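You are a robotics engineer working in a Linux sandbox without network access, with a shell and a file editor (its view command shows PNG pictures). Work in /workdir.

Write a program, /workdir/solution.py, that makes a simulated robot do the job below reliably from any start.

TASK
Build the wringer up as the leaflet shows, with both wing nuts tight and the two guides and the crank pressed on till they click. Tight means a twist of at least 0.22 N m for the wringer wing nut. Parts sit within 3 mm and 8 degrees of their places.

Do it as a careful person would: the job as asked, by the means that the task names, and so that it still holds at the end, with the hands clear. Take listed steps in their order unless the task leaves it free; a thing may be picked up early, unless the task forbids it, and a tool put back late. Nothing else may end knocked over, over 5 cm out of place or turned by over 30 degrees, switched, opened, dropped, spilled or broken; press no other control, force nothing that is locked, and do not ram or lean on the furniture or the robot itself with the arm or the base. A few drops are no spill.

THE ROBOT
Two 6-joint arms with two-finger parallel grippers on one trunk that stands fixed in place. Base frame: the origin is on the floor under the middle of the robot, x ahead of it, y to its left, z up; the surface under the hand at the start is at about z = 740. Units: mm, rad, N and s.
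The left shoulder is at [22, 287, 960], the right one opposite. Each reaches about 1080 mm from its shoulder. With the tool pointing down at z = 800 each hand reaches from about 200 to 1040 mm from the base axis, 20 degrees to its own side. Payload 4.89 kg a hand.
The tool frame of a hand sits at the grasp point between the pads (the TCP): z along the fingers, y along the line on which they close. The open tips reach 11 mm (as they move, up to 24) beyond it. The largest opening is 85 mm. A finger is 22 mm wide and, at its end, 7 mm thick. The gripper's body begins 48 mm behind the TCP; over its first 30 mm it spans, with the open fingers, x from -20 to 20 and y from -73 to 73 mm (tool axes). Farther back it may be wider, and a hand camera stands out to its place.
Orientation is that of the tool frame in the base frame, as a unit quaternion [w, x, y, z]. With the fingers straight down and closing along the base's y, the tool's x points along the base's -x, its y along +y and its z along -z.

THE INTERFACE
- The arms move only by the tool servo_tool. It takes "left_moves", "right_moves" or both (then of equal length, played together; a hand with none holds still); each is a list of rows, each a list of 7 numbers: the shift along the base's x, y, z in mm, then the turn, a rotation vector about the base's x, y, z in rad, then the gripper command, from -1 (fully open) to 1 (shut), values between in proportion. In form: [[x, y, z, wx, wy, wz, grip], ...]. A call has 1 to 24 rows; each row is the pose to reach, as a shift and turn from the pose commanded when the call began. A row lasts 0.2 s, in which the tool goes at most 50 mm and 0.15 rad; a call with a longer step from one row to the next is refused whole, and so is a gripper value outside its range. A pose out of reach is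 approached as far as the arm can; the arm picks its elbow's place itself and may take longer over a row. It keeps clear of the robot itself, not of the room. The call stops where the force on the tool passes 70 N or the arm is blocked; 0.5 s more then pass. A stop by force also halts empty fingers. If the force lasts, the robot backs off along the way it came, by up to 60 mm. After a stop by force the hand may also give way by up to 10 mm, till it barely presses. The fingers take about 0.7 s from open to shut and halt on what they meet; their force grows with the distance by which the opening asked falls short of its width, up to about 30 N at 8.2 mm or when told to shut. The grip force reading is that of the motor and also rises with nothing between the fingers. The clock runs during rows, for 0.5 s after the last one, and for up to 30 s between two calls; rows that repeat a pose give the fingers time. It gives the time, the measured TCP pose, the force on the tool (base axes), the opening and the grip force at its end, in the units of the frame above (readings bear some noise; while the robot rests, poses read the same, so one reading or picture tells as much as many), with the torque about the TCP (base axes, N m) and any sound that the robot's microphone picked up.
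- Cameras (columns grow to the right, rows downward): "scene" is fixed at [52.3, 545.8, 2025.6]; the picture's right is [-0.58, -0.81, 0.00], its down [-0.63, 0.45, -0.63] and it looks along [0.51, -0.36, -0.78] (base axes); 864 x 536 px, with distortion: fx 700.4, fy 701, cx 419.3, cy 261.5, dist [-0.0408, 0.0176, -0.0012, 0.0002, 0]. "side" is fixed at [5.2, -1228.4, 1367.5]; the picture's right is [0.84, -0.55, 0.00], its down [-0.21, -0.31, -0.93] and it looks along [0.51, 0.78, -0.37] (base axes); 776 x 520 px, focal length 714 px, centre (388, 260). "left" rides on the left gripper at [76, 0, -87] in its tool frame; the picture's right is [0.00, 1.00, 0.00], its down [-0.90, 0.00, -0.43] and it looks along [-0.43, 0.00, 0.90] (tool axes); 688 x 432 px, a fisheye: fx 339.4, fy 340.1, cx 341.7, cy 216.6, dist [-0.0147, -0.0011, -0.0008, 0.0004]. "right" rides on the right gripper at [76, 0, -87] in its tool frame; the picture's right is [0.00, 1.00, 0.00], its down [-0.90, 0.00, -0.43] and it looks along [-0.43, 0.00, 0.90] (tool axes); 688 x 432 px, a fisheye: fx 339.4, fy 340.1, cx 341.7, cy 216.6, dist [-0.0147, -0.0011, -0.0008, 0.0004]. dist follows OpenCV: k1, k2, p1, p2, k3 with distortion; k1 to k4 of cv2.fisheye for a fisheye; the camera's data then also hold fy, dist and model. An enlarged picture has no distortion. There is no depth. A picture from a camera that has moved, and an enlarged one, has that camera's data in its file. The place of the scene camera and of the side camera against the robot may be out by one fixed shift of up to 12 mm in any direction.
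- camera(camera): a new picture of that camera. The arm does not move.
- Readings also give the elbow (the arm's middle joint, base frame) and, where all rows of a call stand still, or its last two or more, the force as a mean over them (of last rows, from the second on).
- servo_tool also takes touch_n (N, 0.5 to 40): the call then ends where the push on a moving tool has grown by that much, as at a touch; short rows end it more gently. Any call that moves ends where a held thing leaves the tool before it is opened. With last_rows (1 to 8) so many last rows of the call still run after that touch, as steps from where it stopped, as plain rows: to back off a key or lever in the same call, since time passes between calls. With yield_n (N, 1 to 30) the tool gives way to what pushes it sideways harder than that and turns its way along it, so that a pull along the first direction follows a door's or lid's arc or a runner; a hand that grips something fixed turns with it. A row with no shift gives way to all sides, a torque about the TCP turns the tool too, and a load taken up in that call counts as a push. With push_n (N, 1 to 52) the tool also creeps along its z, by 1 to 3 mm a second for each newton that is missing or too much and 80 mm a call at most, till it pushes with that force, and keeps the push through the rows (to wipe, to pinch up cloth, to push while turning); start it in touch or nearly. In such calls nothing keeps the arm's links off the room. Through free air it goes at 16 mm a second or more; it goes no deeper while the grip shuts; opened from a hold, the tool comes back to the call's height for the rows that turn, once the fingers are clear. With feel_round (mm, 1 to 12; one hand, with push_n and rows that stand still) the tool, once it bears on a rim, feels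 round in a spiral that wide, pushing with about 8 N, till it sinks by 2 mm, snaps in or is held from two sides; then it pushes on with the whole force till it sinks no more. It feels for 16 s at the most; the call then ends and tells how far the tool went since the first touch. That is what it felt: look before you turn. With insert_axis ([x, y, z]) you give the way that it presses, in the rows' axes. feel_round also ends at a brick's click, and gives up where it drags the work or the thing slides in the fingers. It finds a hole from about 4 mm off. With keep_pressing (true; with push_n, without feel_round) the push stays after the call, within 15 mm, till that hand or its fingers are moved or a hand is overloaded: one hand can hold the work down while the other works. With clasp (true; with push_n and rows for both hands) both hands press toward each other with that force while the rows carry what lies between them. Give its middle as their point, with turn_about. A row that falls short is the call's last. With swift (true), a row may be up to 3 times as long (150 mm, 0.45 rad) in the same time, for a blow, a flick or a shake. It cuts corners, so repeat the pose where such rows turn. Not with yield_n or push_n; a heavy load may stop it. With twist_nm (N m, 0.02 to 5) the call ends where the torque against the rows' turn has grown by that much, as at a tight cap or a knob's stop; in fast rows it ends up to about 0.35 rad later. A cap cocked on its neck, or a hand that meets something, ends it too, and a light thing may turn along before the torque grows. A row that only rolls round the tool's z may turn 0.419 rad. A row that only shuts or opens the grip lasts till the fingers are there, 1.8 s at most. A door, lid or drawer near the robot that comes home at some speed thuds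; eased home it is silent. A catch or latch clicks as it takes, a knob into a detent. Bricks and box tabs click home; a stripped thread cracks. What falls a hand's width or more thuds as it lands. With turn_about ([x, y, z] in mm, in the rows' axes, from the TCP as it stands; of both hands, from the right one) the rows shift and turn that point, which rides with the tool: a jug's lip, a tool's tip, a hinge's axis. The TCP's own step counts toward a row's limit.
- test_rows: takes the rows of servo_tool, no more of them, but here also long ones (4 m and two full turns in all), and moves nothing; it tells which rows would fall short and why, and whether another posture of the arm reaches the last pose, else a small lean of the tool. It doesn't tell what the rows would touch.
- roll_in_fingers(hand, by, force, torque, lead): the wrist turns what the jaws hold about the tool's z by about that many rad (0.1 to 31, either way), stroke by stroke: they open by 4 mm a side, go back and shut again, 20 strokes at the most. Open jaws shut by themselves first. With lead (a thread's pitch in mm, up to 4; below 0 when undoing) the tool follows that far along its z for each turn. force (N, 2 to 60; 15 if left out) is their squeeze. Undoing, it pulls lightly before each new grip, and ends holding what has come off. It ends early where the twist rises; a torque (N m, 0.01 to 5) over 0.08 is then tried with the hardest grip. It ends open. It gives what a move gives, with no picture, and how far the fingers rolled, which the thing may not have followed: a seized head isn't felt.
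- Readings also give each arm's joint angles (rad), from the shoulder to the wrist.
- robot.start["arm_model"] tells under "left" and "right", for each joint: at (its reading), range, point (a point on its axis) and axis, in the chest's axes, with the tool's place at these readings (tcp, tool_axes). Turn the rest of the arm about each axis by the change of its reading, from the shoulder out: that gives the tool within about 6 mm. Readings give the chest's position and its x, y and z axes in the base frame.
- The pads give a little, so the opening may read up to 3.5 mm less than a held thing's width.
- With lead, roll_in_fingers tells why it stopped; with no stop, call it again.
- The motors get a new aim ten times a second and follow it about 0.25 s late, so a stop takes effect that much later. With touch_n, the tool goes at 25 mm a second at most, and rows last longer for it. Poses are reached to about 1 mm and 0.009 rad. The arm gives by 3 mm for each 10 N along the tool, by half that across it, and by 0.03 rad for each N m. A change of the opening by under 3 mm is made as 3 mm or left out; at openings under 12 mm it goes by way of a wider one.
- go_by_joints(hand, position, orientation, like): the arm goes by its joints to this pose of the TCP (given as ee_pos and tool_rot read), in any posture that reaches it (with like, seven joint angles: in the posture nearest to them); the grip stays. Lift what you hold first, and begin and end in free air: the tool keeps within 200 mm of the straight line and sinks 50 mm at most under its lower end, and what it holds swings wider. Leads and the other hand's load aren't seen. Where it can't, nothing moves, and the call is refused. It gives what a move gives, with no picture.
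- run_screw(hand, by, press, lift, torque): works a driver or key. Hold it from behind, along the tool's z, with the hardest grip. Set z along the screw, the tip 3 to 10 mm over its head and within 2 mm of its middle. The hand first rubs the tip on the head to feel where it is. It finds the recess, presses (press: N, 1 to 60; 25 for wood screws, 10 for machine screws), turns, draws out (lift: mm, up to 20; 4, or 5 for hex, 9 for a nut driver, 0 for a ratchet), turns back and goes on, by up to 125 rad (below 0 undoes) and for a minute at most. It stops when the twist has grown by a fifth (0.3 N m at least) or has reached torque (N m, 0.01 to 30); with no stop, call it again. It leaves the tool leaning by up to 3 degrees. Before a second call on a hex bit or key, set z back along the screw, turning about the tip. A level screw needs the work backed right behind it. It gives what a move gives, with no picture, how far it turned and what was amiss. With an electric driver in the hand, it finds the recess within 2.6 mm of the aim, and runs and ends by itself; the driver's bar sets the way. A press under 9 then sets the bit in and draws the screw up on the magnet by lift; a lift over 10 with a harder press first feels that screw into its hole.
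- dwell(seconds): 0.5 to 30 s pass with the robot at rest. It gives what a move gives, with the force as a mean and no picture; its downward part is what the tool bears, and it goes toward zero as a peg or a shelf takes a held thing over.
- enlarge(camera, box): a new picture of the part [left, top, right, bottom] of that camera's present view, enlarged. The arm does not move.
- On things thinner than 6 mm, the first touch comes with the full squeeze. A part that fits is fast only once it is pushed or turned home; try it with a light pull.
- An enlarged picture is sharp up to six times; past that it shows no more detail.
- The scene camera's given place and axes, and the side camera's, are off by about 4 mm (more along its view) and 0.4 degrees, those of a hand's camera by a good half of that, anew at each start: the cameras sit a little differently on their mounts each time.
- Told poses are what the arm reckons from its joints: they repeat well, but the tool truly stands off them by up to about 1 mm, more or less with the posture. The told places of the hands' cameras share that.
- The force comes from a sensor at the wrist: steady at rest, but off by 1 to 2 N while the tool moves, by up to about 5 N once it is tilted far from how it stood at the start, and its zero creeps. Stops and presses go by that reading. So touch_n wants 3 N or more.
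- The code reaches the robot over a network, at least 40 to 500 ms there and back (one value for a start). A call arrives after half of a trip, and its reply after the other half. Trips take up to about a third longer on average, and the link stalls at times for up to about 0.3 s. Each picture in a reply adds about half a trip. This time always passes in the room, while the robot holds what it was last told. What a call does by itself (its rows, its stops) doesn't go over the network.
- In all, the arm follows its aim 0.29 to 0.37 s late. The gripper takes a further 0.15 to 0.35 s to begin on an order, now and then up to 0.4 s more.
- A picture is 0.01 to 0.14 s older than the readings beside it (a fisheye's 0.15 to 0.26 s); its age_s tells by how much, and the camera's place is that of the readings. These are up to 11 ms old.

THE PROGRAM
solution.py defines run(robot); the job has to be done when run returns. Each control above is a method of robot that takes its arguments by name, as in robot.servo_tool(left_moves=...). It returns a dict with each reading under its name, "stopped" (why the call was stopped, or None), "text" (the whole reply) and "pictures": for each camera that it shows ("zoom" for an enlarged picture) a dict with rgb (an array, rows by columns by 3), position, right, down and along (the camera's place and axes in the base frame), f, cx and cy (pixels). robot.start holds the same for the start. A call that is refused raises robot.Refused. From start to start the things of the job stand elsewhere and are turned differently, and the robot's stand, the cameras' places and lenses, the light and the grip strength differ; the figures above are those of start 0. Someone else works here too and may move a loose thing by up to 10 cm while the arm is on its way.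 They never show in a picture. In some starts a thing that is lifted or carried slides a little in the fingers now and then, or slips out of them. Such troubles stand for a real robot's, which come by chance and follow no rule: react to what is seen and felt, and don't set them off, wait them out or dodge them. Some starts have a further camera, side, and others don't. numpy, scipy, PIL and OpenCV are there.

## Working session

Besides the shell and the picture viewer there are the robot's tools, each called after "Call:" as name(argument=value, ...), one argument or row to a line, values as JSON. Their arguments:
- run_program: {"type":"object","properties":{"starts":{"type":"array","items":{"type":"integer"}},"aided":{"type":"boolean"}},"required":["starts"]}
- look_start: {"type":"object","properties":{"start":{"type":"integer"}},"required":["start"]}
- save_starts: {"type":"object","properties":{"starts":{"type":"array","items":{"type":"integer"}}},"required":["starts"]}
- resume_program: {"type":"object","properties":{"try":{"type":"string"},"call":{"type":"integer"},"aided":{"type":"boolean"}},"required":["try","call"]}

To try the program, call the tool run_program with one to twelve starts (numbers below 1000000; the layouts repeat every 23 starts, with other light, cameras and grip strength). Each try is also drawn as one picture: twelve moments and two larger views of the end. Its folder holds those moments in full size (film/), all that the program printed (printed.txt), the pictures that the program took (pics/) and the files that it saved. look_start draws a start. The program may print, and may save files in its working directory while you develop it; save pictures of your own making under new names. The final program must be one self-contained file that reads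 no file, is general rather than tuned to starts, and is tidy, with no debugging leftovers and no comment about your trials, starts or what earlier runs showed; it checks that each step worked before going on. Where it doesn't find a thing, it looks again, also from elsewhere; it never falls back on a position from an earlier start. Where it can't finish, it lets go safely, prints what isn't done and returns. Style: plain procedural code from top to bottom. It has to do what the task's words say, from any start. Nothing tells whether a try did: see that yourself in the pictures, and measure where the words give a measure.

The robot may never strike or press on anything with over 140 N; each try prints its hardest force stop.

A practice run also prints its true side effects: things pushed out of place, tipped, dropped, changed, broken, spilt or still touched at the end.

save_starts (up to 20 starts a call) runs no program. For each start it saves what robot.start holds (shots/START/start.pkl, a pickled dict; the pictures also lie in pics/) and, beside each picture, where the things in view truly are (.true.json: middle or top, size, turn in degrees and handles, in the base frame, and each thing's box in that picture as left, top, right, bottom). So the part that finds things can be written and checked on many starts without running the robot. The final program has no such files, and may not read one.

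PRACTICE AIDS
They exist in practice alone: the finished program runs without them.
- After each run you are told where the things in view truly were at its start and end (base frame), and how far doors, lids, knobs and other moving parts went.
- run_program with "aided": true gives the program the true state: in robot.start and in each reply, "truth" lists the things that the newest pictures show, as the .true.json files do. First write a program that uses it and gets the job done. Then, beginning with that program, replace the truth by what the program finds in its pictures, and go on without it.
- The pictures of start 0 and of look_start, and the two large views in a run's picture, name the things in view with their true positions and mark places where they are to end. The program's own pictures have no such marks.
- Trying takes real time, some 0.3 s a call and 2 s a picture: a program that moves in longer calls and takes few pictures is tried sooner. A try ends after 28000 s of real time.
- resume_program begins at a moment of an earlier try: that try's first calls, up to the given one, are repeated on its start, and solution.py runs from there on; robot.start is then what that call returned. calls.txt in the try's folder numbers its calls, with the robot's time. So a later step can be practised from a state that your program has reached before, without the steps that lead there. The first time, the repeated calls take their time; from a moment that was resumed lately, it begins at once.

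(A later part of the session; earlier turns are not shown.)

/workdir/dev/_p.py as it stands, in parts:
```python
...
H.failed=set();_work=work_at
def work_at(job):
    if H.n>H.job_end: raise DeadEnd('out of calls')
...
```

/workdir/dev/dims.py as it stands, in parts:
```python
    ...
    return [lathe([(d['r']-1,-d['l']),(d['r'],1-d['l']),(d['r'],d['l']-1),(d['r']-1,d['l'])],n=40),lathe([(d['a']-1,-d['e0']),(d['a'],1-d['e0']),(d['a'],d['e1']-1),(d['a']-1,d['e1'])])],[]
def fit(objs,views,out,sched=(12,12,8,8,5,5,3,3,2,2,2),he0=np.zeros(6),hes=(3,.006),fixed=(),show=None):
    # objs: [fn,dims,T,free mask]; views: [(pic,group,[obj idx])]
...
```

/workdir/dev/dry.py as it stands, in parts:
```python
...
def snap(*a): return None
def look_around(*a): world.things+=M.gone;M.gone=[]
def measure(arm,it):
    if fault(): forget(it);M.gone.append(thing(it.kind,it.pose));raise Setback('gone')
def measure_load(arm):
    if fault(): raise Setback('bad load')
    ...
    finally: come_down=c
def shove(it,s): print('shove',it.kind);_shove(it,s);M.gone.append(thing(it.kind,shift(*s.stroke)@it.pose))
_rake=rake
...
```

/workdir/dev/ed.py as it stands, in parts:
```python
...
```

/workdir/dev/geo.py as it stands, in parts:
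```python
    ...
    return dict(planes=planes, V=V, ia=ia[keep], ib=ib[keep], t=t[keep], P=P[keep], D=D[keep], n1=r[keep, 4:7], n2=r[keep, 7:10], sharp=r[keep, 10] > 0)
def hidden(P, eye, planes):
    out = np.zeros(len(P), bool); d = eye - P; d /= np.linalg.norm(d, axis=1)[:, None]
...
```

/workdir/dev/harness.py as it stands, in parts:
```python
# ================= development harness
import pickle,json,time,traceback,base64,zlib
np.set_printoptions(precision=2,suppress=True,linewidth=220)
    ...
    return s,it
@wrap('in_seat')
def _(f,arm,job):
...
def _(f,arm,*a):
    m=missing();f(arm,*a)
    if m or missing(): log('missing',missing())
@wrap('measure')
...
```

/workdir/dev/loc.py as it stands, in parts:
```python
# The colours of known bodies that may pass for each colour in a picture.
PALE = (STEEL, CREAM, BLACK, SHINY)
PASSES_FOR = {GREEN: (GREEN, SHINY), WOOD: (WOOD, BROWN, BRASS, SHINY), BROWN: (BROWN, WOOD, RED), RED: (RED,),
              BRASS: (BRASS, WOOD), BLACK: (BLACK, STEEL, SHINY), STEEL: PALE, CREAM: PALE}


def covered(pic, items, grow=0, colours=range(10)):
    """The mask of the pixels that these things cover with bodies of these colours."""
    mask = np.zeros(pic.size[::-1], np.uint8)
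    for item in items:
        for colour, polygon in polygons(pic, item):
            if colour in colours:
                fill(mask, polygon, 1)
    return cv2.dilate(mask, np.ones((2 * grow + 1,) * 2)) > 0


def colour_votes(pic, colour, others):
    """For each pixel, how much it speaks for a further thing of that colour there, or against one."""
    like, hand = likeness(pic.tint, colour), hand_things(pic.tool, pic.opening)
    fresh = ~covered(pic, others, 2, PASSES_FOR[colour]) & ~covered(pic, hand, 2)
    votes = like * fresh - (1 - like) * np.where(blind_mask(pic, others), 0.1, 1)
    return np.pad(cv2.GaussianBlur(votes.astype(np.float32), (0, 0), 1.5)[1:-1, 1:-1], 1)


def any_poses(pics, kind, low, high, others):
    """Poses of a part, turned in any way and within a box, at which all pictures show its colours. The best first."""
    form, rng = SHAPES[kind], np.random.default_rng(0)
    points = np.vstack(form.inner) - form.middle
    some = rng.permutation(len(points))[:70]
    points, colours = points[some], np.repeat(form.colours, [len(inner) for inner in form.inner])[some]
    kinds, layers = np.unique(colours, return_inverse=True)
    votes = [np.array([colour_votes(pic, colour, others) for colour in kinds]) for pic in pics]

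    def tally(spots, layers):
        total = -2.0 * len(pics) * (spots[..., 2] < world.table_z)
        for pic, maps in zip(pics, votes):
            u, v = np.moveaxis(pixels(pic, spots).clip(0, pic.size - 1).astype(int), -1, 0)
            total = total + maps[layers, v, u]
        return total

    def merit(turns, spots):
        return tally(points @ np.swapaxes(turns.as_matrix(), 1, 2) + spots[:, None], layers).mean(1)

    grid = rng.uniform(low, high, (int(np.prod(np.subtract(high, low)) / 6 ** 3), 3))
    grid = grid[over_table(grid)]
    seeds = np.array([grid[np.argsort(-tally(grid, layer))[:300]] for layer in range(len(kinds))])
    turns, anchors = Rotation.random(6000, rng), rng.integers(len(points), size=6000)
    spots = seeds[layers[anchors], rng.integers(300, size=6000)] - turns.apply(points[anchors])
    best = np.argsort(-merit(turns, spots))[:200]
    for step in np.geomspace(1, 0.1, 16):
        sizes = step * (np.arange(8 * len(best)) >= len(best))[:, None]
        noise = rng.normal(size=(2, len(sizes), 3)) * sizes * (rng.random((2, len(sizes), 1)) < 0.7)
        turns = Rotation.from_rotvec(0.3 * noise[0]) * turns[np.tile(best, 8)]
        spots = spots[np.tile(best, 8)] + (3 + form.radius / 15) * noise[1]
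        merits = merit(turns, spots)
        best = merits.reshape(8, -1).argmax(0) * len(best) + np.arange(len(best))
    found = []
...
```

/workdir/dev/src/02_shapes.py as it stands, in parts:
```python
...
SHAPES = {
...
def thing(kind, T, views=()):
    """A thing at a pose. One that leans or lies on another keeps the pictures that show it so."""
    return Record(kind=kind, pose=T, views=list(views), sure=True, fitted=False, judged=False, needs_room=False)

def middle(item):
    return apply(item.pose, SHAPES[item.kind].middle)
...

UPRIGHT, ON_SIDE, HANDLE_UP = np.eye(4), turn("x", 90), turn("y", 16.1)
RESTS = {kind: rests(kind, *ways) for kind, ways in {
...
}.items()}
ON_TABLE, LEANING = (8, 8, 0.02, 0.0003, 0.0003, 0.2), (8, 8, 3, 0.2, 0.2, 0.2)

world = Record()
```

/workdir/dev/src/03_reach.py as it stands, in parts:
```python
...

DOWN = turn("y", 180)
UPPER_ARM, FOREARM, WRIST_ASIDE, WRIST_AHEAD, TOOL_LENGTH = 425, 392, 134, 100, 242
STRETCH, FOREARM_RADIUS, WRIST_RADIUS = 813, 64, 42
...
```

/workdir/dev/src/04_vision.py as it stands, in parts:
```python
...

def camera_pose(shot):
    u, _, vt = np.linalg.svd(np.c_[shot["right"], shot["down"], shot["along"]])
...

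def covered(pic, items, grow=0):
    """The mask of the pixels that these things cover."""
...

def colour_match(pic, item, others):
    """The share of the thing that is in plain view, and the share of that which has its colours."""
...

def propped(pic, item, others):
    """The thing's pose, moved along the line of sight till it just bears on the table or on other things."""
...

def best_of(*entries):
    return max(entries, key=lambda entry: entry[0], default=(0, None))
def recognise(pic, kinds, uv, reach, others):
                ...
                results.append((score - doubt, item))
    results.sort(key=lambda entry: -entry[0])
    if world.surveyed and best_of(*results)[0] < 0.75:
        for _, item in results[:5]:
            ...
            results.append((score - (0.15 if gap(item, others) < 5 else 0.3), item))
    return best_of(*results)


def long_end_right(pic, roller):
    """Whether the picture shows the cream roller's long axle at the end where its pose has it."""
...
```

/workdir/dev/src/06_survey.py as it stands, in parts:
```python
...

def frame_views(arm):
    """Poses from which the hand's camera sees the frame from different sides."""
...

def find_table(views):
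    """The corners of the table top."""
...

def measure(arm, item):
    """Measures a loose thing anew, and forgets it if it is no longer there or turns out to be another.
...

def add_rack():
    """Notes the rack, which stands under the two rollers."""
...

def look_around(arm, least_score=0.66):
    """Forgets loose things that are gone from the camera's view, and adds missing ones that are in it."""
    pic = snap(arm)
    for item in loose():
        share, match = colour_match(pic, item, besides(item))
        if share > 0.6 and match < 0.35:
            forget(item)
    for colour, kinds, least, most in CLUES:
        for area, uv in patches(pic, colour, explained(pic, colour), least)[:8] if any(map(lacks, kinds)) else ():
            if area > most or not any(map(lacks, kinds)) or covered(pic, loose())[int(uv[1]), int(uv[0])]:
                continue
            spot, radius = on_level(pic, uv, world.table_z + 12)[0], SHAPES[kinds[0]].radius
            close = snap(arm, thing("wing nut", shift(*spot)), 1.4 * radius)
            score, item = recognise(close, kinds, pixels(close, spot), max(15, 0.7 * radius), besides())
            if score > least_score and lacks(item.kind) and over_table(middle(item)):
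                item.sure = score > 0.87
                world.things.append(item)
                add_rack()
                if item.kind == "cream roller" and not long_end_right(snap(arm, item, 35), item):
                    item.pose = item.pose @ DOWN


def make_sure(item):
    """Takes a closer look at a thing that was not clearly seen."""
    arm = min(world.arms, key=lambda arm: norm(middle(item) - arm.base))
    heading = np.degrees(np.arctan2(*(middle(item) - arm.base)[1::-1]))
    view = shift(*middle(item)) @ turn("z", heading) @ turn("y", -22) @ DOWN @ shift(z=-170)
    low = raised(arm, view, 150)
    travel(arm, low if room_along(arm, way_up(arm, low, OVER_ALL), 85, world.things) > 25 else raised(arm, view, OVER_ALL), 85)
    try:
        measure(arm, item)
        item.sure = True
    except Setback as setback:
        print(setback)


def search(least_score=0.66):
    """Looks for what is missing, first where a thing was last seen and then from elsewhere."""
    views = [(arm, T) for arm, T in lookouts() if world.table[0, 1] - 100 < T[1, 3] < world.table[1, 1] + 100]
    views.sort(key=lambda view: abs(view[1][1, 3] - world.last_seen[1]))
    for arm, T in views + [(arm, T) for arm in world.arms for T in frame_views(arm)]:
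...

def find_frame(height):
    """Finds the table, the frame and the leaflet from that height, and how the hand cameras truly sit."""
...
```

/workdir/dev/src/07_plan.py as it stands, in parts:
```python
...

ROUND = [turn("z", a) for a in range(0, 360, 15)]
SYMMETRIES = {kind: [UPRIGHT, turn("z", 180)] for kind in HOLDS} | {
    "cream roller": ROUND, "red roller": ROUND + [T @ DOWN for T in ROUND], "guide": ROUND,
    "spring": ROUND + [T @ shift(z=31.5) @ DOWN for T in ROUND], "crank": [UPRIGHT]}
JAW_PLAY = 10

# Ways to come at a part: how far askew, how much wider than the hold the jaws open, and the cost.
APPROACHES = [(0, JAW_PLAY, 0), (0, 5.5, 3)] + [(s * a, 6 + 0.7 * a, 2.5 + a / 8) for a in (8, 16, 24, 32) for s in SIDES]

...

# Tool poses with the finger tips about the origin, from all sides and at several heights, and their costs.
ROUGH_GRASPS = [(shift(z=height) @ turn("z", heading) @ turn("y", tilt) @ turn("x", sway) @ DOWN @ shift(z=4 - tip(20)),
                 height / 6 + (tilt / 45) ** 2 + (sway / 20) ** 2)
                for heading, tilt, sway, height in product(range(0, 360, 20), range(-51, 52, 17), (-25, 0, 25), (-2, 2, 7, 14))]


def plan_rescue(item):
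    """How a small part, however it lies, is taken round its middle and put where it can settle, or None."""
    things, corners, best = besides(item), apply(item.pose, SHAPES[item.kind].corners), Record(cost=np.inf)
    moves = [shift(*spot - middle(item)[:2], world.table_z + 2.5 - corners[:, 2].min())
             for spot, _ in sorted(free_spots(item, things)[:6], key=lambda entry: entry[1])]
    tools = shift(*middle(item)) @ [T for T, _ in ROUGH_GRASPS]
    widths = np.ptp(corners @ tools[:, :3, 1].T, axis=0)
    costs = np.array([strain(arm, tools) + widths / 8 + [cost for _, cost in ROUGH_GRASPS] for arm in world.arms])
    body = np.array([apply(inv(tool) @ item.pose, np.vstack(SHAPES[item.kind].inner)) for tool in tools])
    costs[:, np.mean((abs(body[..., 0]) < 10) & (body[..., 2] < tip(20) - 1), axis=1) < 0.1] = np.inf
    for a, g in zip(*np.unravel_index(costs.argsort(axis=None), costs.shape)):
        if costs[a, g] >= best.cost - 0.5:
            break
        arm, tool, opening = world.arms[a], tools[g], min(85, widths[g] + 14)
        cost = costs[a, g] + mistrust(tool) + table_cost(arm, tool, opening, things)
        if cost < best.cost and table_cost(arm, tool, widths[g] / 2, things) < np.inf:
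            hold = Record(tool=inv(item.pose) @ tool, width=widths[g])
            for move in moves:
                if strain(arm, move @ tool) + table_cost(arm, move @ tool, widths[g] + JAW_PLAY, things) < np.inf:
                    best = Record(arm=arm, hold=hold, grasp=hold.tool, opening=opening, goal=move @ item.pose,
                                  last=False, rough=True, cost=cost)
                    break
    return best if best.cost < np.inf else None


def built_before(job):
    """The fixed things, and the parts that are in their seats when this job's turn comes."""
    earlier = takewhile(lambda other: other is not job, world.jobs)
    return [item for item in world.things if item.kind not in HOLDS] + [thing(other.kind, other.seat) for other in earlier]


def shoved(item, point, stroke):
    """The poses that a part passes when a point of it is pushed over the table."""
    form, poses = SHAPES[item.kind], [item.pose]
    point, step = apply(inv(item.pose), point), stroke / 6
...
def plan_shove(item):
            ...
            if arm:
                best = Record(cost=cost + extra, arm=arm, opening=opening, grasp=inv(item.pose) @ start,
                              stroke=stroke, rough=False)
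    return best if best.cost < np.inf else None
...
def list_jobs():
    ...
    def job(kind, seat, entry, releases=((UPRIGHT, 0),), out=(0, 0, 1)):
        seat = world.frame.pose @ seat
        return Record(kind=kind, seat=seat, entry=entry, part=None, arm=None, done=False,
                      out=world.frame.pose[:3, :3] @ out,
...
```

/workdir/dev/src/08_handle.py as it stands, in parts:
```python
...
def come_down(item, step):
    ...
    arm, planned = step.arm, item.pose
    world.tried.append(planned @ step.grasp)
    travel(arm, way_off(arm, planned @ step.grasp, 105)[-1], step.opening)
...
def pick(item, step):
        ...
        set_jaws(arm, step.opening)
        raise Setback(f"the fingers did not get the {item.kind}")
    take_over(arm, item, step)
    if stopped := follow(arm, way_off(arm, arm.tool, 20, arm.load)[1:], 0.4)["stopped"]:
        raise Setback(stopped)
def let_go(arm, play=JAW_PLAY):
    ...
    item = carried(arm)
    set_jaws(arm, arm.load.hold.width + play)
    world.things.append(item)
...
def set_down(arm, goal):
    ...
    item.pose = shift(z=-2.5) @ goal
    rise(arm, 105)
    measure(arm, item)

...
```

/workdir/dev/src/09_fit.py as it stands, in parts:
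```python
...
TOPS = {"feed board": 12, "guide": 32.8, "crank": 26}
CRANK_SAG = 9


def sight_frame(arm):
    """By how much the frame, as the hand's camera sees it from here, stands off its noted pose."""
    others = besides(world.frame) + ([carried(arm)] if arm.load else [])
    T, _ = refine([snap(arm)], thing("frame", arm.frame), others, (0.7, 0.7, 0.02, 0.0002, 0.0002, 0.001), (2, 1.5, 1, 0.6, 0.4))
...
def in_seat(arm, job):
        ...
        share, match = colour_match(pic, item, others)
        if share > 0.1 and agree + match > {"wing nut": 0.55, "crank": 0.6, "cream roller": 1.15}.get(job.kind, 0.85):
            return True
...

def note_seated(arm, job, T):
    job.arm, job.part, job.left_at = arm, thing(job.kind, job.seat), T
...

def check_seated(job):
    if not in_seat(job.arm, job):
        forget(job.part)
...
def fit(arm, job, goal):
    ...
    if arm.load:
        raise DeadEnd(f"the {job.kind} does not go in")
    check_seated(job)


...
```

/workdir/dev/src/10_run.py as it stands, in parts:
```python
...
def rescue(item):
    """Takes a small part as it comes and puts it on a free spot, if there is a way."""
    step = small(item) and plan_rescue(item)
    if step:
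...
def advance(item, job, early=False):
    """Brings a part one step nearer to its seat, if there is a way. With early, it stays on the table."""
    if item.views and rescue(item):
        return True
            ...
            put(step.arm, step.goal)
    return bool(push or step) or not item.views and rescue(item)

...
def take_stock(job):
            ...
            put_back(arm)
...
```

```bash
cd /workdir/dev; cat > /tmp/st.py <<'E'
import glob,re,collections,numpy as np
S=collections.defaultdict(list);M=collections.defaultdict(list)
for f in glob.glob('/workdir/runs/0[34][1789]_*/log.txt'):
    prev=''
    for l in open(f):
        m=re.match(r'\[\d+ \d+\] seat (.*?) (True|False) (\d+) ([\d.]+) \[\s*([\d.]+)\s+([\d.]+)\s*\] true (.*)',l)
        if m and m[2]=='True': S[m[1]].append((float(m[4])+float(m[6]),int(m[3]),float(m[5])))
        m=re.match(r'\[\d+ \d+\] measure (.*?) ([\d.]+) \[\s*([\d.]+)\s+([\d.]+)\s*\]',l)
        if m and float(m[3])>.25: M[m[1]].append((float(m[2])+float(m[4]))/2)
for k,v in S.items(): v=np.array(v);print(k,len(v),np.sort(v[:,0])[:7].round(2),np.median(v[:,0]),'multi',(v[:,1]>1).sum(),'share',np.percentile(v[:,2],[0,50]))
for k,v in M.items(): print(k,len(v),np.percentile(v,[2,5,10,25,50]).round(2),np.mean(np.array(v)<.7).round(2))
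E
python3 /tmp/st.py
cp -r src ../bak/src_041b
```

```text
trough 12 [1.8  1.95 1.97 1.97 1.97 1.97 1.98] 1.975 multi 0 share [1. 1.]
axle block 43 [0.86 0.86 0.87 0.88 0.93 0.94 0.96] 1.24 multi 8 share [0.12 0.18]
cream roller 16 [1.41 1.41 1.44 1.57 1.58 1.59 1.61] 1.6099999999999999 multi 1 share [0.66 1.  ]
feed board 11 [1.74 1.8  1.88 1.89 1.9  1.9  1.95] 1.9 multi 0 share [0.87 0.98]
guide 21 [0.97 1.06 1.2  1.21 1.24 1.25 1.28] 1.35 multi 0 share [0.86 0.86]
red roller 13 [1.51 1.92 1.92 1.94 1.94 1.94 1.94] 1.94 multi 0 share [0.99 0.99]
pressure block 11 [1.49 1.64 1.68 1.71 1.72 1.74 1.76] 1.74 multi 0 share [0.16 0.18]
spring 11 [1.55 1.56 1.58 1.61 1.61 1.65 1.66] 1.65 multi 0 share [0.29 0.58]
yoke 11 [1.33 1.36 1.39 1.44 1.45 1.46 1.46] 1.46 multi 0 share [0.71 0.76]
wing nut 20 [0.64 0.73 0.76 0.77 0.78 0.78 0.78] 0.8300000000000001 multi 0 share [0.76 0.78]
crank 8 [0.84 0.91 0.92 1.06 1.06 1.06 1.44] 1.06 multi 0 share [0.94 0.94]
axle block 258 [0.53 0.55 0.58 0.76 0.88] 0.21
trough 81 [0.   0.   0.74 0.91 0.97] 0.09
cream roller 177 [0.22 0.24 0.25 0.4  0.54] 0.58
red roller 96 [0.64 0.64 0.65 0.69 0.9 ] 0.3
spring 37 [0.62 0.68 0.75 0.82 0.87] 0.08
yoke 67 [0.56 0.8  0.85 0.9  0.94] 0.04
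guide 270 [0.67 0.76 0.8  0.83 0.88] 0.03
feed board 83 [0.82 0.91 0.92 0.96 0.98] 0.01
wing nut 218 [0.58 0.64 0.66 0.7  0.83] 0.23
pressure block 56 [0.05 0.53 0.57 0.84 0.93] 0.14
crank 100 [0.63 0.65 0.72 0.78 0.85] 0.08
```

```bash
cd /workdir/dev; cat > /tmp/p.py <<'E'
exec(open('ed.py').read())
ed('04',
('def covered(pic, items, grow=0):','def hidden('),'''def covered(pic, items, grow=0, colours=range(10)):
    """The mask of the pixels that these things cover with bodies of these colours."""
    mask = np.zeros(pic.size[::-1], np.uint8)
    for item in items:
        for colour, polygon in polygons(pic, item):
            if colour in colours:
                fill(mask, polygon, 1)
    return cv2.dilate(mask, np.ones((2 * grow + 1,) * 2)) > 0


''',
'def colour_match(pic, item, others):','''def explained(pic, colour, others):
    """The mask of the pixels where the hand or other known things may show this colour."""
    return covered(pic, others, 2, PASSES_FOR[colour]) | blind_mask(pic, [])


def colour_match(pic, item, others):''',
'def camera_pose(shot):','''# The colours of known bodies that may pass for each colour in a picture.
PALE = (STEEL, CREAM, BLACK, SHINY)
PASSES_FOR = {GREEN: (GREEN, SHINY), WOOD: (WOOD, BROWN, BRASS, SHINY), BROWN: (BROWN, WOOD, RED), RED: (RED,),
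              BRASS: (BRASS, WOOD), BLACK: (BLACK, STEEL, SHINY), STEEL: PALE, CREAM: PALE}


def camera_pose(shot):''',
('def propped(','def best_of('),'''def rated(pic, kind, T, others):
    """Fits a guess of how a thing rests on the table to the picture. Gives a score from 0 to 1, and the thing."""
    form = SHAPES[kind]
    wide = max(3, form.radius / 12)
    T, agree = refine([pic], thing(kind, T), others, ON_TABLE, (wide, wide, wide / 2, 1.5, 1, 0.6))
    share, match = colour_match(pic, thing(kind, T), others)
    overlap = np.mean(gaps(placed_balls(T, form.balls), others, 1) < -1)
    return (agree + match) / 2 * min(1, share / 0.7) - min(0.25, 2 * overlap), thing(kind, T)


''',
('    results.sort(key=lambda entry: -entry[0])\n    if world.surveyed','    return best_of(*results)\n\n\ndef long'),'',
'def long_end_right(','''def colour_votes(pic, colour, others):
    """For each pixel, how much it speaks for a further thing of that colour there, or against one."""
    like = likeness(pic.tint, colour)
    votes = like * ~explained(pic, colour, others) - (1 - like) * np.where(blind_mask(pic, others), 0.1, 1)
    return np.pad(cv2.GaussianBlur(votes.astype(np.float32), (0, 0), 1.5)[1:-1, 1:-1], 1)


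def any_poses(pics, kind, low, high, others):
    """Poses of a part, turned in any way and within a box, at which all pictures show its colours.

    Random poses are bettered by ever smaller random steps. A flat part is taken to be the right way up.
    """
    form, rng = SHAPES[kind], np.random.default_rng(0)
    points, colours = np.vstack(form.inner), np.repeat(form.colours, [len(inner) for inner in form.inner])
    centre, some = points.mean(0), rng.permutation(len(points))[:70]
    points, (colours, layers) = points[some] - centre, np.unique(colours[some], return_inverse=True)
    votes = [np.array([colour_votes(pic, colour, others) for colour in colours]) for pic in pics]

    def tally(spots, layers):
        total = -2.0 * len(pics) * (spots[..., 2] < world.table_z)
        for pic, maps in zip(pics, votes):
            u, v = np.moveaxis(pixels(pic, spots).clip(0, pic.size - 1).astype(int), -1, 0)
            total = total + maps[layers, v, u]
        return total

    def merit(turns, spots):
        return tally(points @ np.swapaxes(turns.as_matrix(), 1, 2) + spots[:, None], layers).mean(1)

    grid = rng.uniform(low, high, (max(20000, int(np.prod(np.subtract(high, low)) / 6 ** 3)), 3))
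    seeds = np.array([grid[np.argsort(-tally(grid, layer) * over_table(grid))[:300]] for layer in range(len(colours))])
    turns, anchors = Rotation.random(6000, rng), rng.integers(len(points), size=6000)
    spots = seeds[layers[anchors], rng.integers(300, size=6000)] - turns.apply(points[anchors])
    best = np.argsort(-merit(turns, spots))[:200]
    for step in np.geomspace(1, 0.1, 16):
        sizes = step * (np.arange(8 * len(best)) >= len(best))[:, None]
        noise = rng.normal(size=(2, len(sizes), 3)) * sizes * (rng.random((2, len(sizes), 1)) < 0.7)
        turns = Rotation.from_rotvec(0.3 * noise[0]) * turns[np.tile(best, 8)]
        spots = spots[np.tile(best, 8)] + (3 + form.radius / 15) * noise[1]
        merits = merit(turns, spots)
        best = merits.reshape(8, -1).argmax(0) * len(best) + np.arange(len(best))
    found = []
    for k in best[np.argsort(-merits[best])]:
        T = pose(turns[k].as_matrix(), spots[k])
        T = T @ (DOWN if len(RESTS[kind]) == 1 and T[2, 2] < 0 else UPRIGHT) @ shift(*-centre)
        if len(found) < 8 and merits[k] > 0.5 * merits.max() > 0.1 and all(
                apart(kind, S, nearest_alike(kind, T, S)) > form.radius / 3 for S in found):
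            found.append(T)
    return found


def weighed(pics, kind, T, others, spread):
    """Fits a guess to those pictures that show it best. Gives a score from 0 to 1, and the thing.

    The score is low for a thing that is seen from one side only, lies within another, or hovers.
    """
    form = SHAPES[kind]
    pics = sorted(pics, key=lambda pic: -colour_match(pic, thing(kind, T), others)[0] / norm(pic.eye[:3, 3] - T[:3, 3]))[:4]
    wide = max(4, form.radius / 12)
    T, agree = refine(pics, thing(kind, T), others, spread, (wide, wide, wide, wide / 2, 1.5, 1, 0.6))
    shares, matches = np.array([colour_match(pic, thing(kind, T), others) for pic in pics]).T
    balls = placed_balls(T, form.balls)
    room = np.minimum(gaps(balls, others, 8), balls[:, 2] - world.table_z)
    score = (agree + shares @ matches / max(shares.sum(), 0.01)) / 2 * min(1, 0.5 + (shares.sum() - shares.max()) / 0.4)
    return score - min(0.25, 2 * np.mean(room < -2)) - 0.25 * (room.min() > 7), thing(kind, T, () if spread is ON_TABLE else pics)


def long_end_right(''')
ed('02','''ON_TABLE, LEANING = (8, 8, 0.02, 0.0003, 0.0003, 0.2), (8, 8, 3, 0.2, 0.2, 0.2)
''','''ROUND = [turn("z", a) for a in range(0, 360, 15)]
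SYMMETRIES = {kind: [UPRIGHT, turn("z", 180)] for kind in RESTS} | {
    "cream roller": ROUND, "red roller": ROUND + [T @ DOWN for T in ROUND], "guide": ROUND,
    "spring": ROUND + [T @ shift(z=31.5) @ DOWN for T in ROUND], "crank": [UPRIGHT]}

# How far a thing may be off a guess, in shifts and turns, if it rests on the table, sits in its seat, or neither.
ON_TABLE, SEATED, ANYHOW = (8, 8, 0.02, 0.0003, 0.0003, 0.2), (1, 1, 2, 0.01, 0.01, 0.01), (8, 8, 8, 0.2, 0.2, 0.2)
''','world = Record()\n','''world = Record()


def nearest_alike(kind, T, near):
    """Of the poses in which a part is as at T, the one nearest to another."""
    T = min(T @ SYMMETRIES[kind], key=lambda S: apart(kind, S, near))
    return T @ turn("z", np.degrees(between(UPRIGHT, inv(T) @ near)[5])) if len(SYMMETRIES[kind]) > 2 else T


def settled(kind, T):
    """For each of a part's rests, the nearest pose to T in which it lies so, and how unlikely that is."""
    found = []
    for rest, _, doubt in RESTS[kind]:
        S = max(T @ SYMMETRIES[kind], key=lambda S: S[2, :3] @ rest[2, :3])
        up = S[:3, :3] @ rest[2, :3]
        tipping = motion([0, 0, 0, *unit(np.cross(up, (0, 0, 1))) * np.arccos(up[2].clip(-1, 1))])
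        x, y, _ = apply(S, SHAPES[kind].middle) - apply(tipping @ pose(S[:3, :3]), SHAPES[kind].middle)
        found.append((shift(x, y, world.table_z + rest[2, 3]) @ tipping @ pose(S[:3, :3]) @ inv(S) @ T, doubt))
    return sorted(found, key=lambda entry: norm(between(T, entry[0])[3:]))
''')
ed('07',('ROUND = [turn','JAW_PLAY = 10'),'')
E
python3 /tmp/p.py
cat > t24.py <<'E'
# weighed() on normal loose parts (survey pictures) and on seated parts (search pictures)
from tl import *
import re,collections
R=collections.defaultdict(list)
for s in range(200,212):
    run=(41,s);st=pickle.load(open(rundir(run)+'/state0.pkl','rb'))
    pics=[rec(run,k)[0] for k in recs(run) if k<=st['calls']];pics=[p for p in pics[10:] if p.f<450]
    vars(world).update(st)
    for it in loose():
        o=besides(it);a,b=weighed(pics,it.kind,it.pose,o,ON_TABLE),weighed(pics,it.kind,it.pose,o,ANYHOW)
        n=sum(colour_match(p,it,o)[0]>.5 for p in pics)
        if n>1: R[it.kind].append((a[0],b[0]-a[0],apart(it.kind,nearest_alike(it.kind,b[1].pose,a[1].pose),a[1].pose)))
for k,v in R.items(): v=np.array(v);print(k,len(v),np.sort(v[:,0])[:5],np.median(v[:,0]).round(2),'free gain',np.sort(v[:,1])[-3:],'apart',np.sort(v[:,2])[-3:])
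E
time python3 t24.py
```

```text
Traceback (most recent call last):
  File "/workdir/dev/t24.py", line 2, in <module>
    from tl import *
  File "/workdir/dev/tl.py", line 4, in <module>
    exec(''.join(open(f).read() for f in sorted(glob.glob('/workdir/dev/src/*.py'))))
    ~~~~^^^^^^^^^^^^^^^^^^^^^^^^^^^^^^^^^^^^^^^^^^^^^^^^^^^^^^^^^^^^^^^^^^^^^^^^^^^^^
  File "<string>", line 256, in <module>
NameError: name 'DOWN' is not defined. Did you mean: 'BROWN'?

real	0m1.136s
user	0m1.527s
sys	0m0.071s
```

```bash
cd /workdir/dev; cat > /tmp/p.py <<'E'
exec(open('ed.py').read())
ed('03','DOWN = turn("y", 180)\n','')
ed('02','UPRIGHT, ON_SIDE, HANDLE_UP = np.eye(4), turn("x", 90), turn("y", 16.1)','UPRIGHT, DOWN, ON_SIDE, HANDLE_UP = np.eye(4), turn("y", 180), turn("x", 90), turn("y", 16.1)')
E
python3 /tmp/p.py; time python3 t24.py
```

```text
red roller 12 [0.82 0.85 0.86 0.88 0.88] 0.91 free gain [0.01 0.01 0.02] apart [3.87 4.07 6.97]
trough 12 [0.89 0.9  0.96 0.97 0.97] 0.98 free gain [0.   0.01 0.09] apart [ 8.24 10.85 17.3 ]
cream roller 12 [0.79 0.8  0.82 0.85 0.86] 0.87 free gain [0.01 0.01 0.01] apart [4.98 6.88 8.53]
yoke 12 [0.87 0.9  0.95 0.97 0.97] 0.98 free gain [0.01 0.01 0.03] apart [3.   4.57 4.6 ]
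feed board 12 [0.87 0.88 0.92 0.93 0.94] 0.96 free gain [0.   0.   0.06] apart [5.51 8.   9.89]
wing nut 16 [0.69 0.8  0.81 0.81 0.81] 0.84 free gain [0.03 0.03 0.05] apart [ 7.85  9.11 10.95]
guide 12 [0.78 0.83 0.85 0.86 0.89] 0.92 free gain [0.04 0.06 0.06] apart [ 7.33 11.47 12.1 ]
spring 13 [0.82 0.89 0.92 0.92 0.94] 0.94 free gain [0.03 0.04 0.07] apart [ 5.74  6.73 10.33]
crank 11 [0.8  0.81 0.84 0.86 0.89] 0.89 free gain [0.02 0.02 0.1 ] apart [6.96 7.47 9.21]
pressure block 12 [0.82 0.82 0.83 0.85 0.87] 0.88 free gain [0.   0.01 0.07] apart [4.31 5.29 7.3 ]
axle block 8 [0.75 0.78 0.8  0.81 0.83] 0.82 free gain [0.01 0.01 0.01] apart [1.87 2.83 3.45]
real	0m59.342s
user	0m57.963s
sys	0m1.493s
```

```bash
cd /workdir/dev; cat > t25.py <<'E'
# weighed() on the last seated part, and on the next empty seat, in the search pictures
from t23 import cases
from tl import *
import collections
R=collections.defaultdict(list);N=collections.defaultdict(list)
for s,n,e,kind,seen in cases(41):
    pics=[];things=None
    for k in recs((41,s)):
        if n<k<=e:
            pic,arm=rec((41,s),k)
            if things is None: things=world.things
            if pic.f<450: pics.append(pic)
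    if len(pics)<5: continue
    world.things=things;world.frame=things[0];world.jobs=list_jobs()
    F=[t for t in things if t.fitted]
    for it in F[-2:]:
        o=besides(it);a=weighed(pics,it.kind,it.pose,o,SEATED);R[it.kind].append((a[0],apart(it.kind,nearest_alike(it.kind,a[1].pose,it.pose),it.pose)))
    for j in [j for j in world.jobs if not any(t.kind==j.kind and norm(t.pose-j.seat)<5 for t in F)][:2]:
        N[j.kind].append(weighed(pics,j.kind,j.seat,things,SEATED)[0])
for k,v in R.items(): v=np.array(v);print(k,len(v),np.sort(v[:,0])[:5],np.median(v[:,0]).round(2),'apart',np.sort(v[:,1])[-3:])
for k,v in N.items(): print('empty',k,len(v),np.sort(v)[-5:])
E
sed -i "s/^H=Record();exec(open('loc.py').read())/H=Record()/" t23.py; time python3 t25.py
```

```text
axle block 23 [0.47 0.52 0.52 0.55 0.61] 0.75 apart [1.24 1.43 1.63]
wing nut 32 [-0.19 -0.19 -0.18 -0.17 -0.17] -0.0 apart [1.32 1.42 1.63]
cream roller 6 [0.39 0.8  0.88 0.9  0.92] 0.89 apart [2.27 2.4  3.16]
feed board 18 [0.67 0.69 0.71 0.72 0.73] 0.85 apart [1.33 1.37 2.45]
guide 15 [0.67 0.73 0.81 0.81 0.81] 0.84 apart [0.91 0.95 0.97]
spring 2 [0.71 0.86] 0.78 apart [0.98 1.13]
yoke 13 [0.81 0.82 0.82 0.83 0.83] 0.85 apart [1.56 1.59 1.73]
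red roller 1 [0.97] 0.97 apart [2.55]
pressure block 2 [0.46 0.71] 0.59 apart [1.48 1.49]
trough 2 [1. 1.] 1.0 apart [1.22 1.39]
empty cream roller 26 [0.87 0.88 0.88 0.89 0.89]
empty red roller 30 [0.   0.   0.01 0.95 0.96]
empty pressure block 24 [0.04 0.05 0.05 0.06 0.07]
empty wing nut 6 [0. 0. 0. 0. 0.]
empty feed board 4 [-0.04 -0.04 -0.04  0.01]
empty trough 17 [0.96 0.97 0.97 0.97 0.97]
empty axle block 13 [0.04 0.04 0.05 0.06 0.06]
empty guide 1 [0.02]
empty crank 1 [0.15]
real	2m12.392s
user	2m6.437s
sys	0m4.460s
```

```bash
cd /workdir/dev; cat > /tmp/p.py <<'E'
exec(open('ed.py').read())
ed('02',('    """A thing at a pose. One that leans','def middle('),'''    """A thing at a pose. One that is in none of its rests keeps the pictures that show how it lies.

    Its trust tells how much the pose counts against what a later picture suggests.
    """
    return Record(kind=kind, pose=T, views=list(views), trust=-0.15 if kind == "wing nut" else 0.08,
                  sure=True, fitted=False, judged=False, needs_room=False)


''')
ed('04','''    return covered(pic, others, 2, PASSES_FOR[colour]) | blind_mask(pic, [])''',
'''    return covered(pic, others, 2, PASSES_FOR[colour]) | blind_mask(pic, [other for other in others if other.kind == "leaflet"])''')
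ed('06',
('def frame_views(arm):','def find_table('),'''def views_of(arm, aim, distance, level):
    """Poses from which the hand's camera sees a point from different sides."""
    heading = np.degrees(np.arctan2(*(aim - arm.base)[1::-1]))
    return [raised(arm, shift(*aim) @ turn("z", heading) @ turn("y", -pitch) @ turn("x", sway) @ turn("z", roll)
                   @ DOWN @ shift(25, 0, -distance), level)
            for pitch, sway, roll in ((50, 0, -135), (15, -25, -80), (0, 0, 0), (15, 25, 80), (50, 0, 135))]


def frame_views(arm):
    return views_of(arm, apply(world.frame.pose, (0, 0, 90)), 285, OVER_ALL)


''',
('def measure(arm, item):','def add_rack('),'''def look_alikes(kind):
    return LOOK_ALIKE if kind in LOOK_ALIKE else [kind]


def unclear(item, reason):
    """The setback after which a thing has to be studied."""
    item.sure = False
    return Setback(reason)


def measure(arm, item):
    """Measures a loose thing anew."""
    kind, pic, others = item.kind, snap(arm, item, 20), besides(item)
    if colour_match(pic, item, others)[0] < 0.25:
        return
    views = item.views[-3:] + [pic]
    T, agree = refine(views, item, others, ANYHOW if item.views else ON_TABLE, (6, 4, 3, 2, 1.2, 0.7, 0.5))
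    found = thing(kind, T, views if item.views else ())
    score = (agree + colour_match(pic, found, others)[1]) / 2 + (item.trust if apart(kind, T, item.pose) < 4 else -0.15)
    if score < 0.8:
        score, found = best_of((score, found), recognise(pic, look_alikes(kind), pixels(pic, middle(item)), 25, others))
    if score < 0.65 or found.kind != kind:
        raise unclear(item, f"the {kind} is not clearly seen where it was")
    T = found.pose if kind != "cream roller" or long_end_right(pic, found) else found.pose @ DOWN
    item.pose, item.views = nearest_alike(kind, T, item.pose), found.views


''',
('def look_around(','def find_frame('),'''def look_around(arm, least_score=0.66):
    """Forgets loose things that are gone from the camera's view, and adds missing ones that are in it. Gives the picture."""
    pic = snap(arm)
    for item in loose():
        share, match = colour_match(pic, item, besides(item))
        if share > 0.6 and match < 0.35:
            forget(item)
    for colour, kinds, least, most in CLUES:
        for area, uv in patches(pic, colour, explained(pic, colour, besides()), least)[:8] if any(map(lacks, kinds)) else ():
            if area > most or not any(map(lacks, kinds)) or covered(pic, loose())[int(uv[1]), int(uv[0])]:
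                continue
            spot, radius = on_level(pic, uv, world.table_z + 12)[0], SHAPES[kinds[0]].radius
            close = snap(arm, thing("wing nut", shift(*spot)), 1.4 * radius)
            score, item = recognise(close, kinds, pixels(close, spot), max(15, 0.7 * radius), besides())
            if score > least_score and lacks(item.kind) and over_table(middle(item)):
                item.sure = score > 0.87 and not world.surveyed
                world.things.append(item)
                add_rack()
                if item.kind == "cream roller" and not long_end_right(snap(arm, item, 35), item):
                    item.pose = item.pose @ DOWN
    return pic


def locate(pics, kind, centre, reach, guesses=()):
    """The part of a kind that pictures from several sides show near a point, however it lies, with its score.

    A part is more likely to rest on the table or to sit in its seat, where little of it may show.
    """
    low = np.maximum(centre - reach, (*world.table[0], world.table_z))
    high = np.minimum(centre + reach, (*world.table[1], world.table_z + OVER_ALL))
    others = besides()
    found = [weighed(pics, kind, T, others, ANYHOW) for T in [*guesses, *any_poses(pics, kind, low, high, others)]]
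    for T in [*guesses, best_of(*found)[1].pose] if found else ():
        for rest, doubt in settled(kind, T)[:2]:
            score, item = weighed(pics, kind, rest, others, ON_TABLE)
            found.append((score + 0.08 - doubt / 2, item))
    for job in world.jobs:
        if job.kind == kind and not job.part and abs(job.seat[:3, 3] - centre).max() < reach + SHAPES[kind].radius:
            score, item = weighed(pics, kind, job.seat, others, SEATED)
            found.append((0.4 + 0.65 * score, item))
    return best_of(*found)


def study(item):
    """Looks at a thing from several sides, and notes anew what it is and how it lies, if it is there at all."""
    arm = min(world.arms, key=lambda arm: norm(middle(item) - arm.base))
    centre, radius, pics = middle(item), SHAPES[item.kind].radius, []
    item.sure = True
    for view in np.roll(views_of(arm, centre, 150 + radius, 150), -1, 0):
        view = raised(arm, view, clear_levels(arm, [view], [25])[0])
        if strain(arm, view) < np.inf and sum(colour_match(pic, item, besides(item))[0] for pic in pics) < 2.4:
            travel(arm, view, 85)
            pics.append(snap(arm, item, 40))
    forget(item)
    score, found = best_of(*[locate(pics, kind, centre, radius + 30, [item.pose]) for kind in look_alikes(item.kind) if pics])
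    if score > 0.62 and lacks(found.kind):
        found.trust = 0.3
        world.things.append(found)


def study_unsure():
    for item in loose():
        if not item.sure:
            study(item)


def search(least_score=0.66, reach=250):
    """Looks for what is missing, first where a thing was last seen and then from elsewhere."""
    views = [(arm, T) for arm, T in lookouts() if world.table[0, 1] - 100 < T[1, 3] < world.table[1, 1] + 100]
    centre, pics = np.r_[world.last_seen[:2], world.table_z], []
    views.sort(key=lambda view: abs(view[1][1, 3] - centre[1]))
    for arm, T in views + [(arm, T) for arm in world.arms for T in frame_views(arm)]:
        travel(arm, T, 85)
        pics.append(look_around(arm, least_score))
        study_unsure()
        for kind in missing() if world.surveyed and len(pics) % 2 == 0 else ():
            score, item = locate(pics[-4:], kind, centre, reach)
            if score > least_score:
                world.things.append(item)
                study(item)
        if not missing():
            break
    world.unfound = missing()


''')
ed('07',
('# Tool poses with the finger tips about the origin','def built_before('),'''# Tool poses with the finger tips about the origin, from all sides and at several heights, and their costs.
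ROUGH_GRASPS = [(shift(z=height) @ turn("z", heading) @ turn("y", tilt) @ turn("x", sway) @ DOWN @ shift(z=4 - tip(20)),
                 height / 6 + (tilt / 45) ** 2 + (sway / 20) ** 2)
                for heading, tilt, sway, height in product(range(0, 360, 18), range(-51, 52, 17), (-25, 0, 25), (-2, 2, 7, 14))]


def rough_grasps(item):
    """Tool poses that take a part as it comes, round its middle or along its length: poses, widths and costs."""
    form = SHAPES[item.kind]
    body, edges = apply(item.pose, np.vstack(form.inner)), apply(item.pose, form.points[::3])
    ahead = np.linalg.svd(body - body.mean(0), full_matrices=False)[2][0]
    found = []
    for offset in (0,) if small(item) else (0, -25, 25):
        point = body[np.argsort(norm(body - body.mean(0) - offset * ahead, axis=1))[:len(body) // (1 if small(item) else 8)]].mean(0)
        about = shift(*point) @ turn("z", np.degrees(np.arctan2(ahead[1], ahead[0])))
        for T, cost in ROUGH_GRASPS:
            x, y, z = apply(inv(about @ T), np.vstack([body, edges])).T
            gripped = (abs(x) < 10) & (z < tip(20) - 1) & (z > -20)
            if gripped[:len(body)].mean() > 0.1 * min(1, 25 / form.radius):
                y = y[(abs(x) < 12) & (z < tip(20) + 2) | small(item)]
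                found.append((about @ T @ shift(y=(y.min() + y.max()) / 2), np.ptp(y), cost + np.ptp(y) / 8 + abs(offset) / 20))
    return map(np.array, zip(*found))


def landings(item, things):
    """Poses on free spots of the table from which a part settles by itself, the best first."""
    form, found = SHAPES[item.kind], []
    tipping = between(item.pose, settled(item.kind, item.pose)[0][0])[3:]
    for angle, (spot, _) in product((0.6, 0.35, 0), sorted(free_spots(item, things), key=lambda entry: entry[1])):
        T = nudged(item.pose, np.r_[0, 0, 0, unit(tipping) * min(angle, norm(tipping))])
        T = shift(*spot - apply(T, form.middle)[:2], world.table_z + 2.5 - apply(T, form.corners)[:, 2].min()) @ T
        if over_table(apply(T, form.corners)).all() and gaps(placed_balls(T, form.balls), things).min() > 20:
            found.append(T)
    return found


def plan_rescue(item):
    """How a part, however it lies, is taken as it comes and put where it can settle, or None."""
    things, best = besides(item), Record(cost=np.inf)
    if min(gap(thing(item.kind, shift(z=z) @ item.pose), things) for z in range(15, OVER_ALL, 10)) < -4 and not small(item):
        return None
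    goals, (tools, widths, costs) = landings(item, things), rough_grasps(item)
    costs = np.array([strain(arm, tools) + costs for arm in world.arms])
    for a, g in zip(*np.unravel_index(costs.argsort(axis=None), costs.shape)):
        if costs[a, g] >= best.cost - 0.5:
            break
        arm, tool, opening = world.arms[a], tools[g], min(85, widths[g] + 14)
        cost = costs[a, g] + mistrust(tool) + table_cost(arm, tool, opening, things)
        if (cost < best.cost and table_cost(arm, tool, widths[g] / 2, things) < np.inf
                and room_along(arm, way_off(arm, tool, OVER_ALL)[:4], opening, [item]) > 1.5):
            grasp = inv(item.pose) @ tool
            for goal in goals:
                if strain(arm, goal @ grasp) < np.inf and table_cost(arm, goal @ grasp, opening, things) < np.inf:
                    best = Record(arm=arm, hold=Record(tool=grasp, standing=grasp, width=widths[g]), grasp=grasp,
                                  opening=opening, goal=goal, last=False, rough=True, cost=cost)
                    break
    return best if best.cost < np.inf else None


''',
'''grasp=inv(item.pose) @ start,
                              stroke=stroke, rough=False)''','''grasp=inv(item.pose) @ start, stroke=stroke)''',
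'''part=None, arm=None, done=False,''','''part=None, arm=None, doubts=0, done=False,''')
ed('08',
('    world.tried.append(planned @ step.grasp)','def shove('),'''    level = max(105, level_of(arm, planned @ step.grasp) + 60)
    world.tried.append(planned @ step.grasp)
    travel(arm, way_off(arm, planned @ step.grasp, level)[-1], step.opening)
    look_around(arm)
    if not any(other is item for other in world.things):
        raise Setback(f"the {item.kind} is not where it was")
    for short in (4, 0):
        measure(arm, item)
        if apart(item.kind, planned, item.pose) > 7 or norm(planned[2, :3] - item.pose[2, :3]) > 0.2:
            raise Setback(f"the {item.kind} lies otherwise than planned for")
        goal = shift(z=short) @ item.pose @ step.grasp
        if short and not has_room(arm, item.pose @ step.grasp, step.opening, item):
            raise Setback(f"there is no room to get at the {item.kind}")
        follow(arm, way_off(arm, goal, level)[::-1] if short else [goal], touch_n=5)
        if norm(between(arm.tool, goal)[:3]) > 3:
            raise unclear(item, f"the fingers met something on the way to the {item.kind}")


''',
'''raise Setback(f"the fingers did not get the {item.kind}")''','''raise unclear(item, f"the fingers did not get the {item.kind}")''',
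'''way_off(arm, arm.tool, 20, arm.load)[1:], 0.4)''','''way_off(arm, arm.tool, level_of(arm, arm.tool, arm.load) + 20, arm.load)[1:], 0.4)''',
'set_jaws(arm, arm.load.hold.width + play)','set_jaws(arm, max(arm.load.hold.width, arm.opening) + play)',
'''    rise(arm, 105)
    measure(arm, item)''','''    follow(arm, way_off(arm, arm.tool, 105)[1:], 0.5)
    measure(arm, item)''')
ed('09',
'CRANK_SAG = 9\n','''CRANK_SAG = 9

# How well outline and colours together have to agree with a picture for a part to count as seen in its seat.
SEEN = {"trough": 1.6, "axle block": 0.85, "cream roller": 1.2, "red roller": 1.7, "pressure block": 1.2, "spring": 1.2,
        "yoke": 1.1, "wing nut": 0.55, "feed board": 1.2, "guide": 0.85, "crank": 0.6}
''',
'(1, 1, 2, 0.01, 0.01, 0.01)','SEATED',
'''{"wing nut": 0.55, "crank": 0.6, "cream roller": 1.15}.get(job.kind, 0.85)''','SEEN[job.kind]',
'def note_seated(','''def at_seat(job, T):
    """Whether a part at T sits in the job's seat, or so that it is worth trying to drive it home."""
    if job.kind not in (*TOPS, "wing nut"):
        return apart(job.kind, nearest_alike(job.kind, T, job.seat), job.seat) < 4.5
    return (norm(across(T[:3, 3] - job.seat[:3, 3], job.out)) < 3.5 and standoff(job, T) < job.entry + 1
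            and T[:3, 2] @ job.out > 0.9 and job.doubts % 4 != 3)


def note_seated(''',
('def check_seated(job):','def fit('),'''def doubt(job, reason):
    """The setback after which the job's part counts as loose again, and has to be studied."""
    item, job.part, job.doubts = job.part, None, job.doubts + 1
    item.fitted = False
    return unclear(item, reason) if job.doubts < 7 else DeadEnd(reason)


''',
'''does not go in")
    check_seated(job)''','''does not go in")
    if not in_seat(arm, job):
        raise doubt(job, f"the {job.kind} is not seen in its place")''',
'''        check_seated(job)
        raise Setback(f"the {job.kind} is not home yet")''','''        raise doubt(job, f"the {job.kind} is not home yet")''')
ed('10',
'''    """Takes a small part as it comes and puts it on a free spot, if there is a way."""
    step = small(item) and plan_rescue(item)''','''    """Takes a part as it comes and puts it on a free spot, if there is a way."""
    step = plan_rescue(item)''',
'if item.views and rescue(item):','if item.views and small(item) and rescue(item):',
'return bool(push or step) or not item.views and rescue(item)','return bool(push or step) or rescue(item)',
('    arm = min(world.arms, key=lambda arm: norm(arm.tool[:3, 3] - job.seat','def work_at('),'''    study_unsure()
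    if missing() not in ([], world.unfound):
        search()
    if not job.part and not loose(job.kind):
        search(0.5, 1500)
    for item in loose(job.kind):
        if not job.part and at_seat(job, item.pose):
            forget(item)
            note_seated(job.arm or min(world.arms, key=lambda arm: norm(arm.base - job.seat[:3, 3])), job, item.pose)
    if not job.part and job.arm and lacks(job.kind):
        print(f"the {job.kind} was felt to go in and is seen nowhere else")
        note_seated(job.arm, job, job.left_at)
    elif not job.part:
        job.arm = None


''')
ed('./harness.py',
"    m=missing();f(arm,*a)\n    if m or missing(): log('missing',missing())","    m=missing();r=f(arm,*a)\n    if m or missing(): log('missing',missing())\n    return r",
"@wrap('in_seat')","""@wrap('locate')
def _(f,pics,kind,c,reach,*a):
    t=time.process_time();s,it=f(pics,kind,c,reach,*a);log('locate',kind,len(pics),round(reach),round(s,2),it and (middle(it).round(),true_err(it),it.pose[2,:3]),'FREE'*bool(it and it.views),'cpu',round(time.process_time()-t))
    if s>.55 and reach<240:
        for k,p in enumerate(pics[:3]): draw(p,[it],world.things,f's{k}{kind[0]} {kind} {s:.2f}')
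    return s,it
@wrap('study')
def _(f,it):
    log('STUDY',it.kind,middle(it).round());f(it)
@wrap('note_seated')
def _(f,arm,job,T):
    if sys._getframe(2).f_code.co_name=='take_stock': log('AT SEAT',job.kind,(inv(job.seat)@T)[:3,3])
    f(arm,job,T)
@wrap('in_seat')""",'import pickle,json,time','import sys,pickle,json,time')
ed('./dry.py',"def look_around(*a): world.things+=M.gone;M.gone=[]","def look_around(*a): world.things+=M.gone;M.gone=[]\ndef locate(pics,kind,c,r,guesses=()): return (.9,thing(kind,guesses[0])) if guesses else (0,None)\ndef colour_match(*a): return 1,1\ndef look_alikes(k): return [k]",
"if fault(): forget(it);M.gone.append(thing(it.kind,it.pose));raise Setback('gone')","if fault(): raise unclear(it,'gone')")
E
python3 /tmp/p.py; python3 dry.py 3 0.15 1 2>&1 | grep -v "^     from" | cut -c1-110 | awk '{sub(/     from.*/,"")}1' | tr '\n' ';' | cut -c1-2500; python3 -m pyflakes <(cat src/*.py) 2>&1 | head
```

```text
shove wing nut;pick wing nut 15.9 Falsegone;pick wing nut 15.9 False;bad load;pick wing nut 15.4 Falsegone;shove wing nut;pick wing nut 17.0 False;pick trough 0.5 True;pick axle block 3.7 Truegone;pick axle block 3.7 True;pick axle block 3.3 True;pick cream roller 1.1 Truegone;pick cream roller 1.1 True;pick red roller 1.1 True;pick pressure block 1.5 True;pick pressure block 2.3 Truegone;pick pressure block 2.3 True;pick spring 1.0 True;pick spring 0.8 True;pick yoke 1.8 True;pick wing nut 0.3 True;the wing nut is not seen in its place;pick wing nut 3.9 False;gone;pick wing nut 0.1 True;bad load;pick wing nut 0.1 True;pick feed board 5.6 True;pick guide 4.4 False;bad load;pick guide 4.4 False;gone;pick guide 4.7 False;pick guide 0.4 True;pick guide 0.4 True;the guide is not seen in its place;the guide is not home yet;pick crank 12.0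 False;pick crank 7.9 Falsegone;pick crank 7.9 Falsegone;pick crank 8.3 Falsegone;pick crank 8.3 False;pick crank 1.2 True;the crank is not seen in its place;503 calls 18.019694566726685;
python3.13: No module named pyflakes
```

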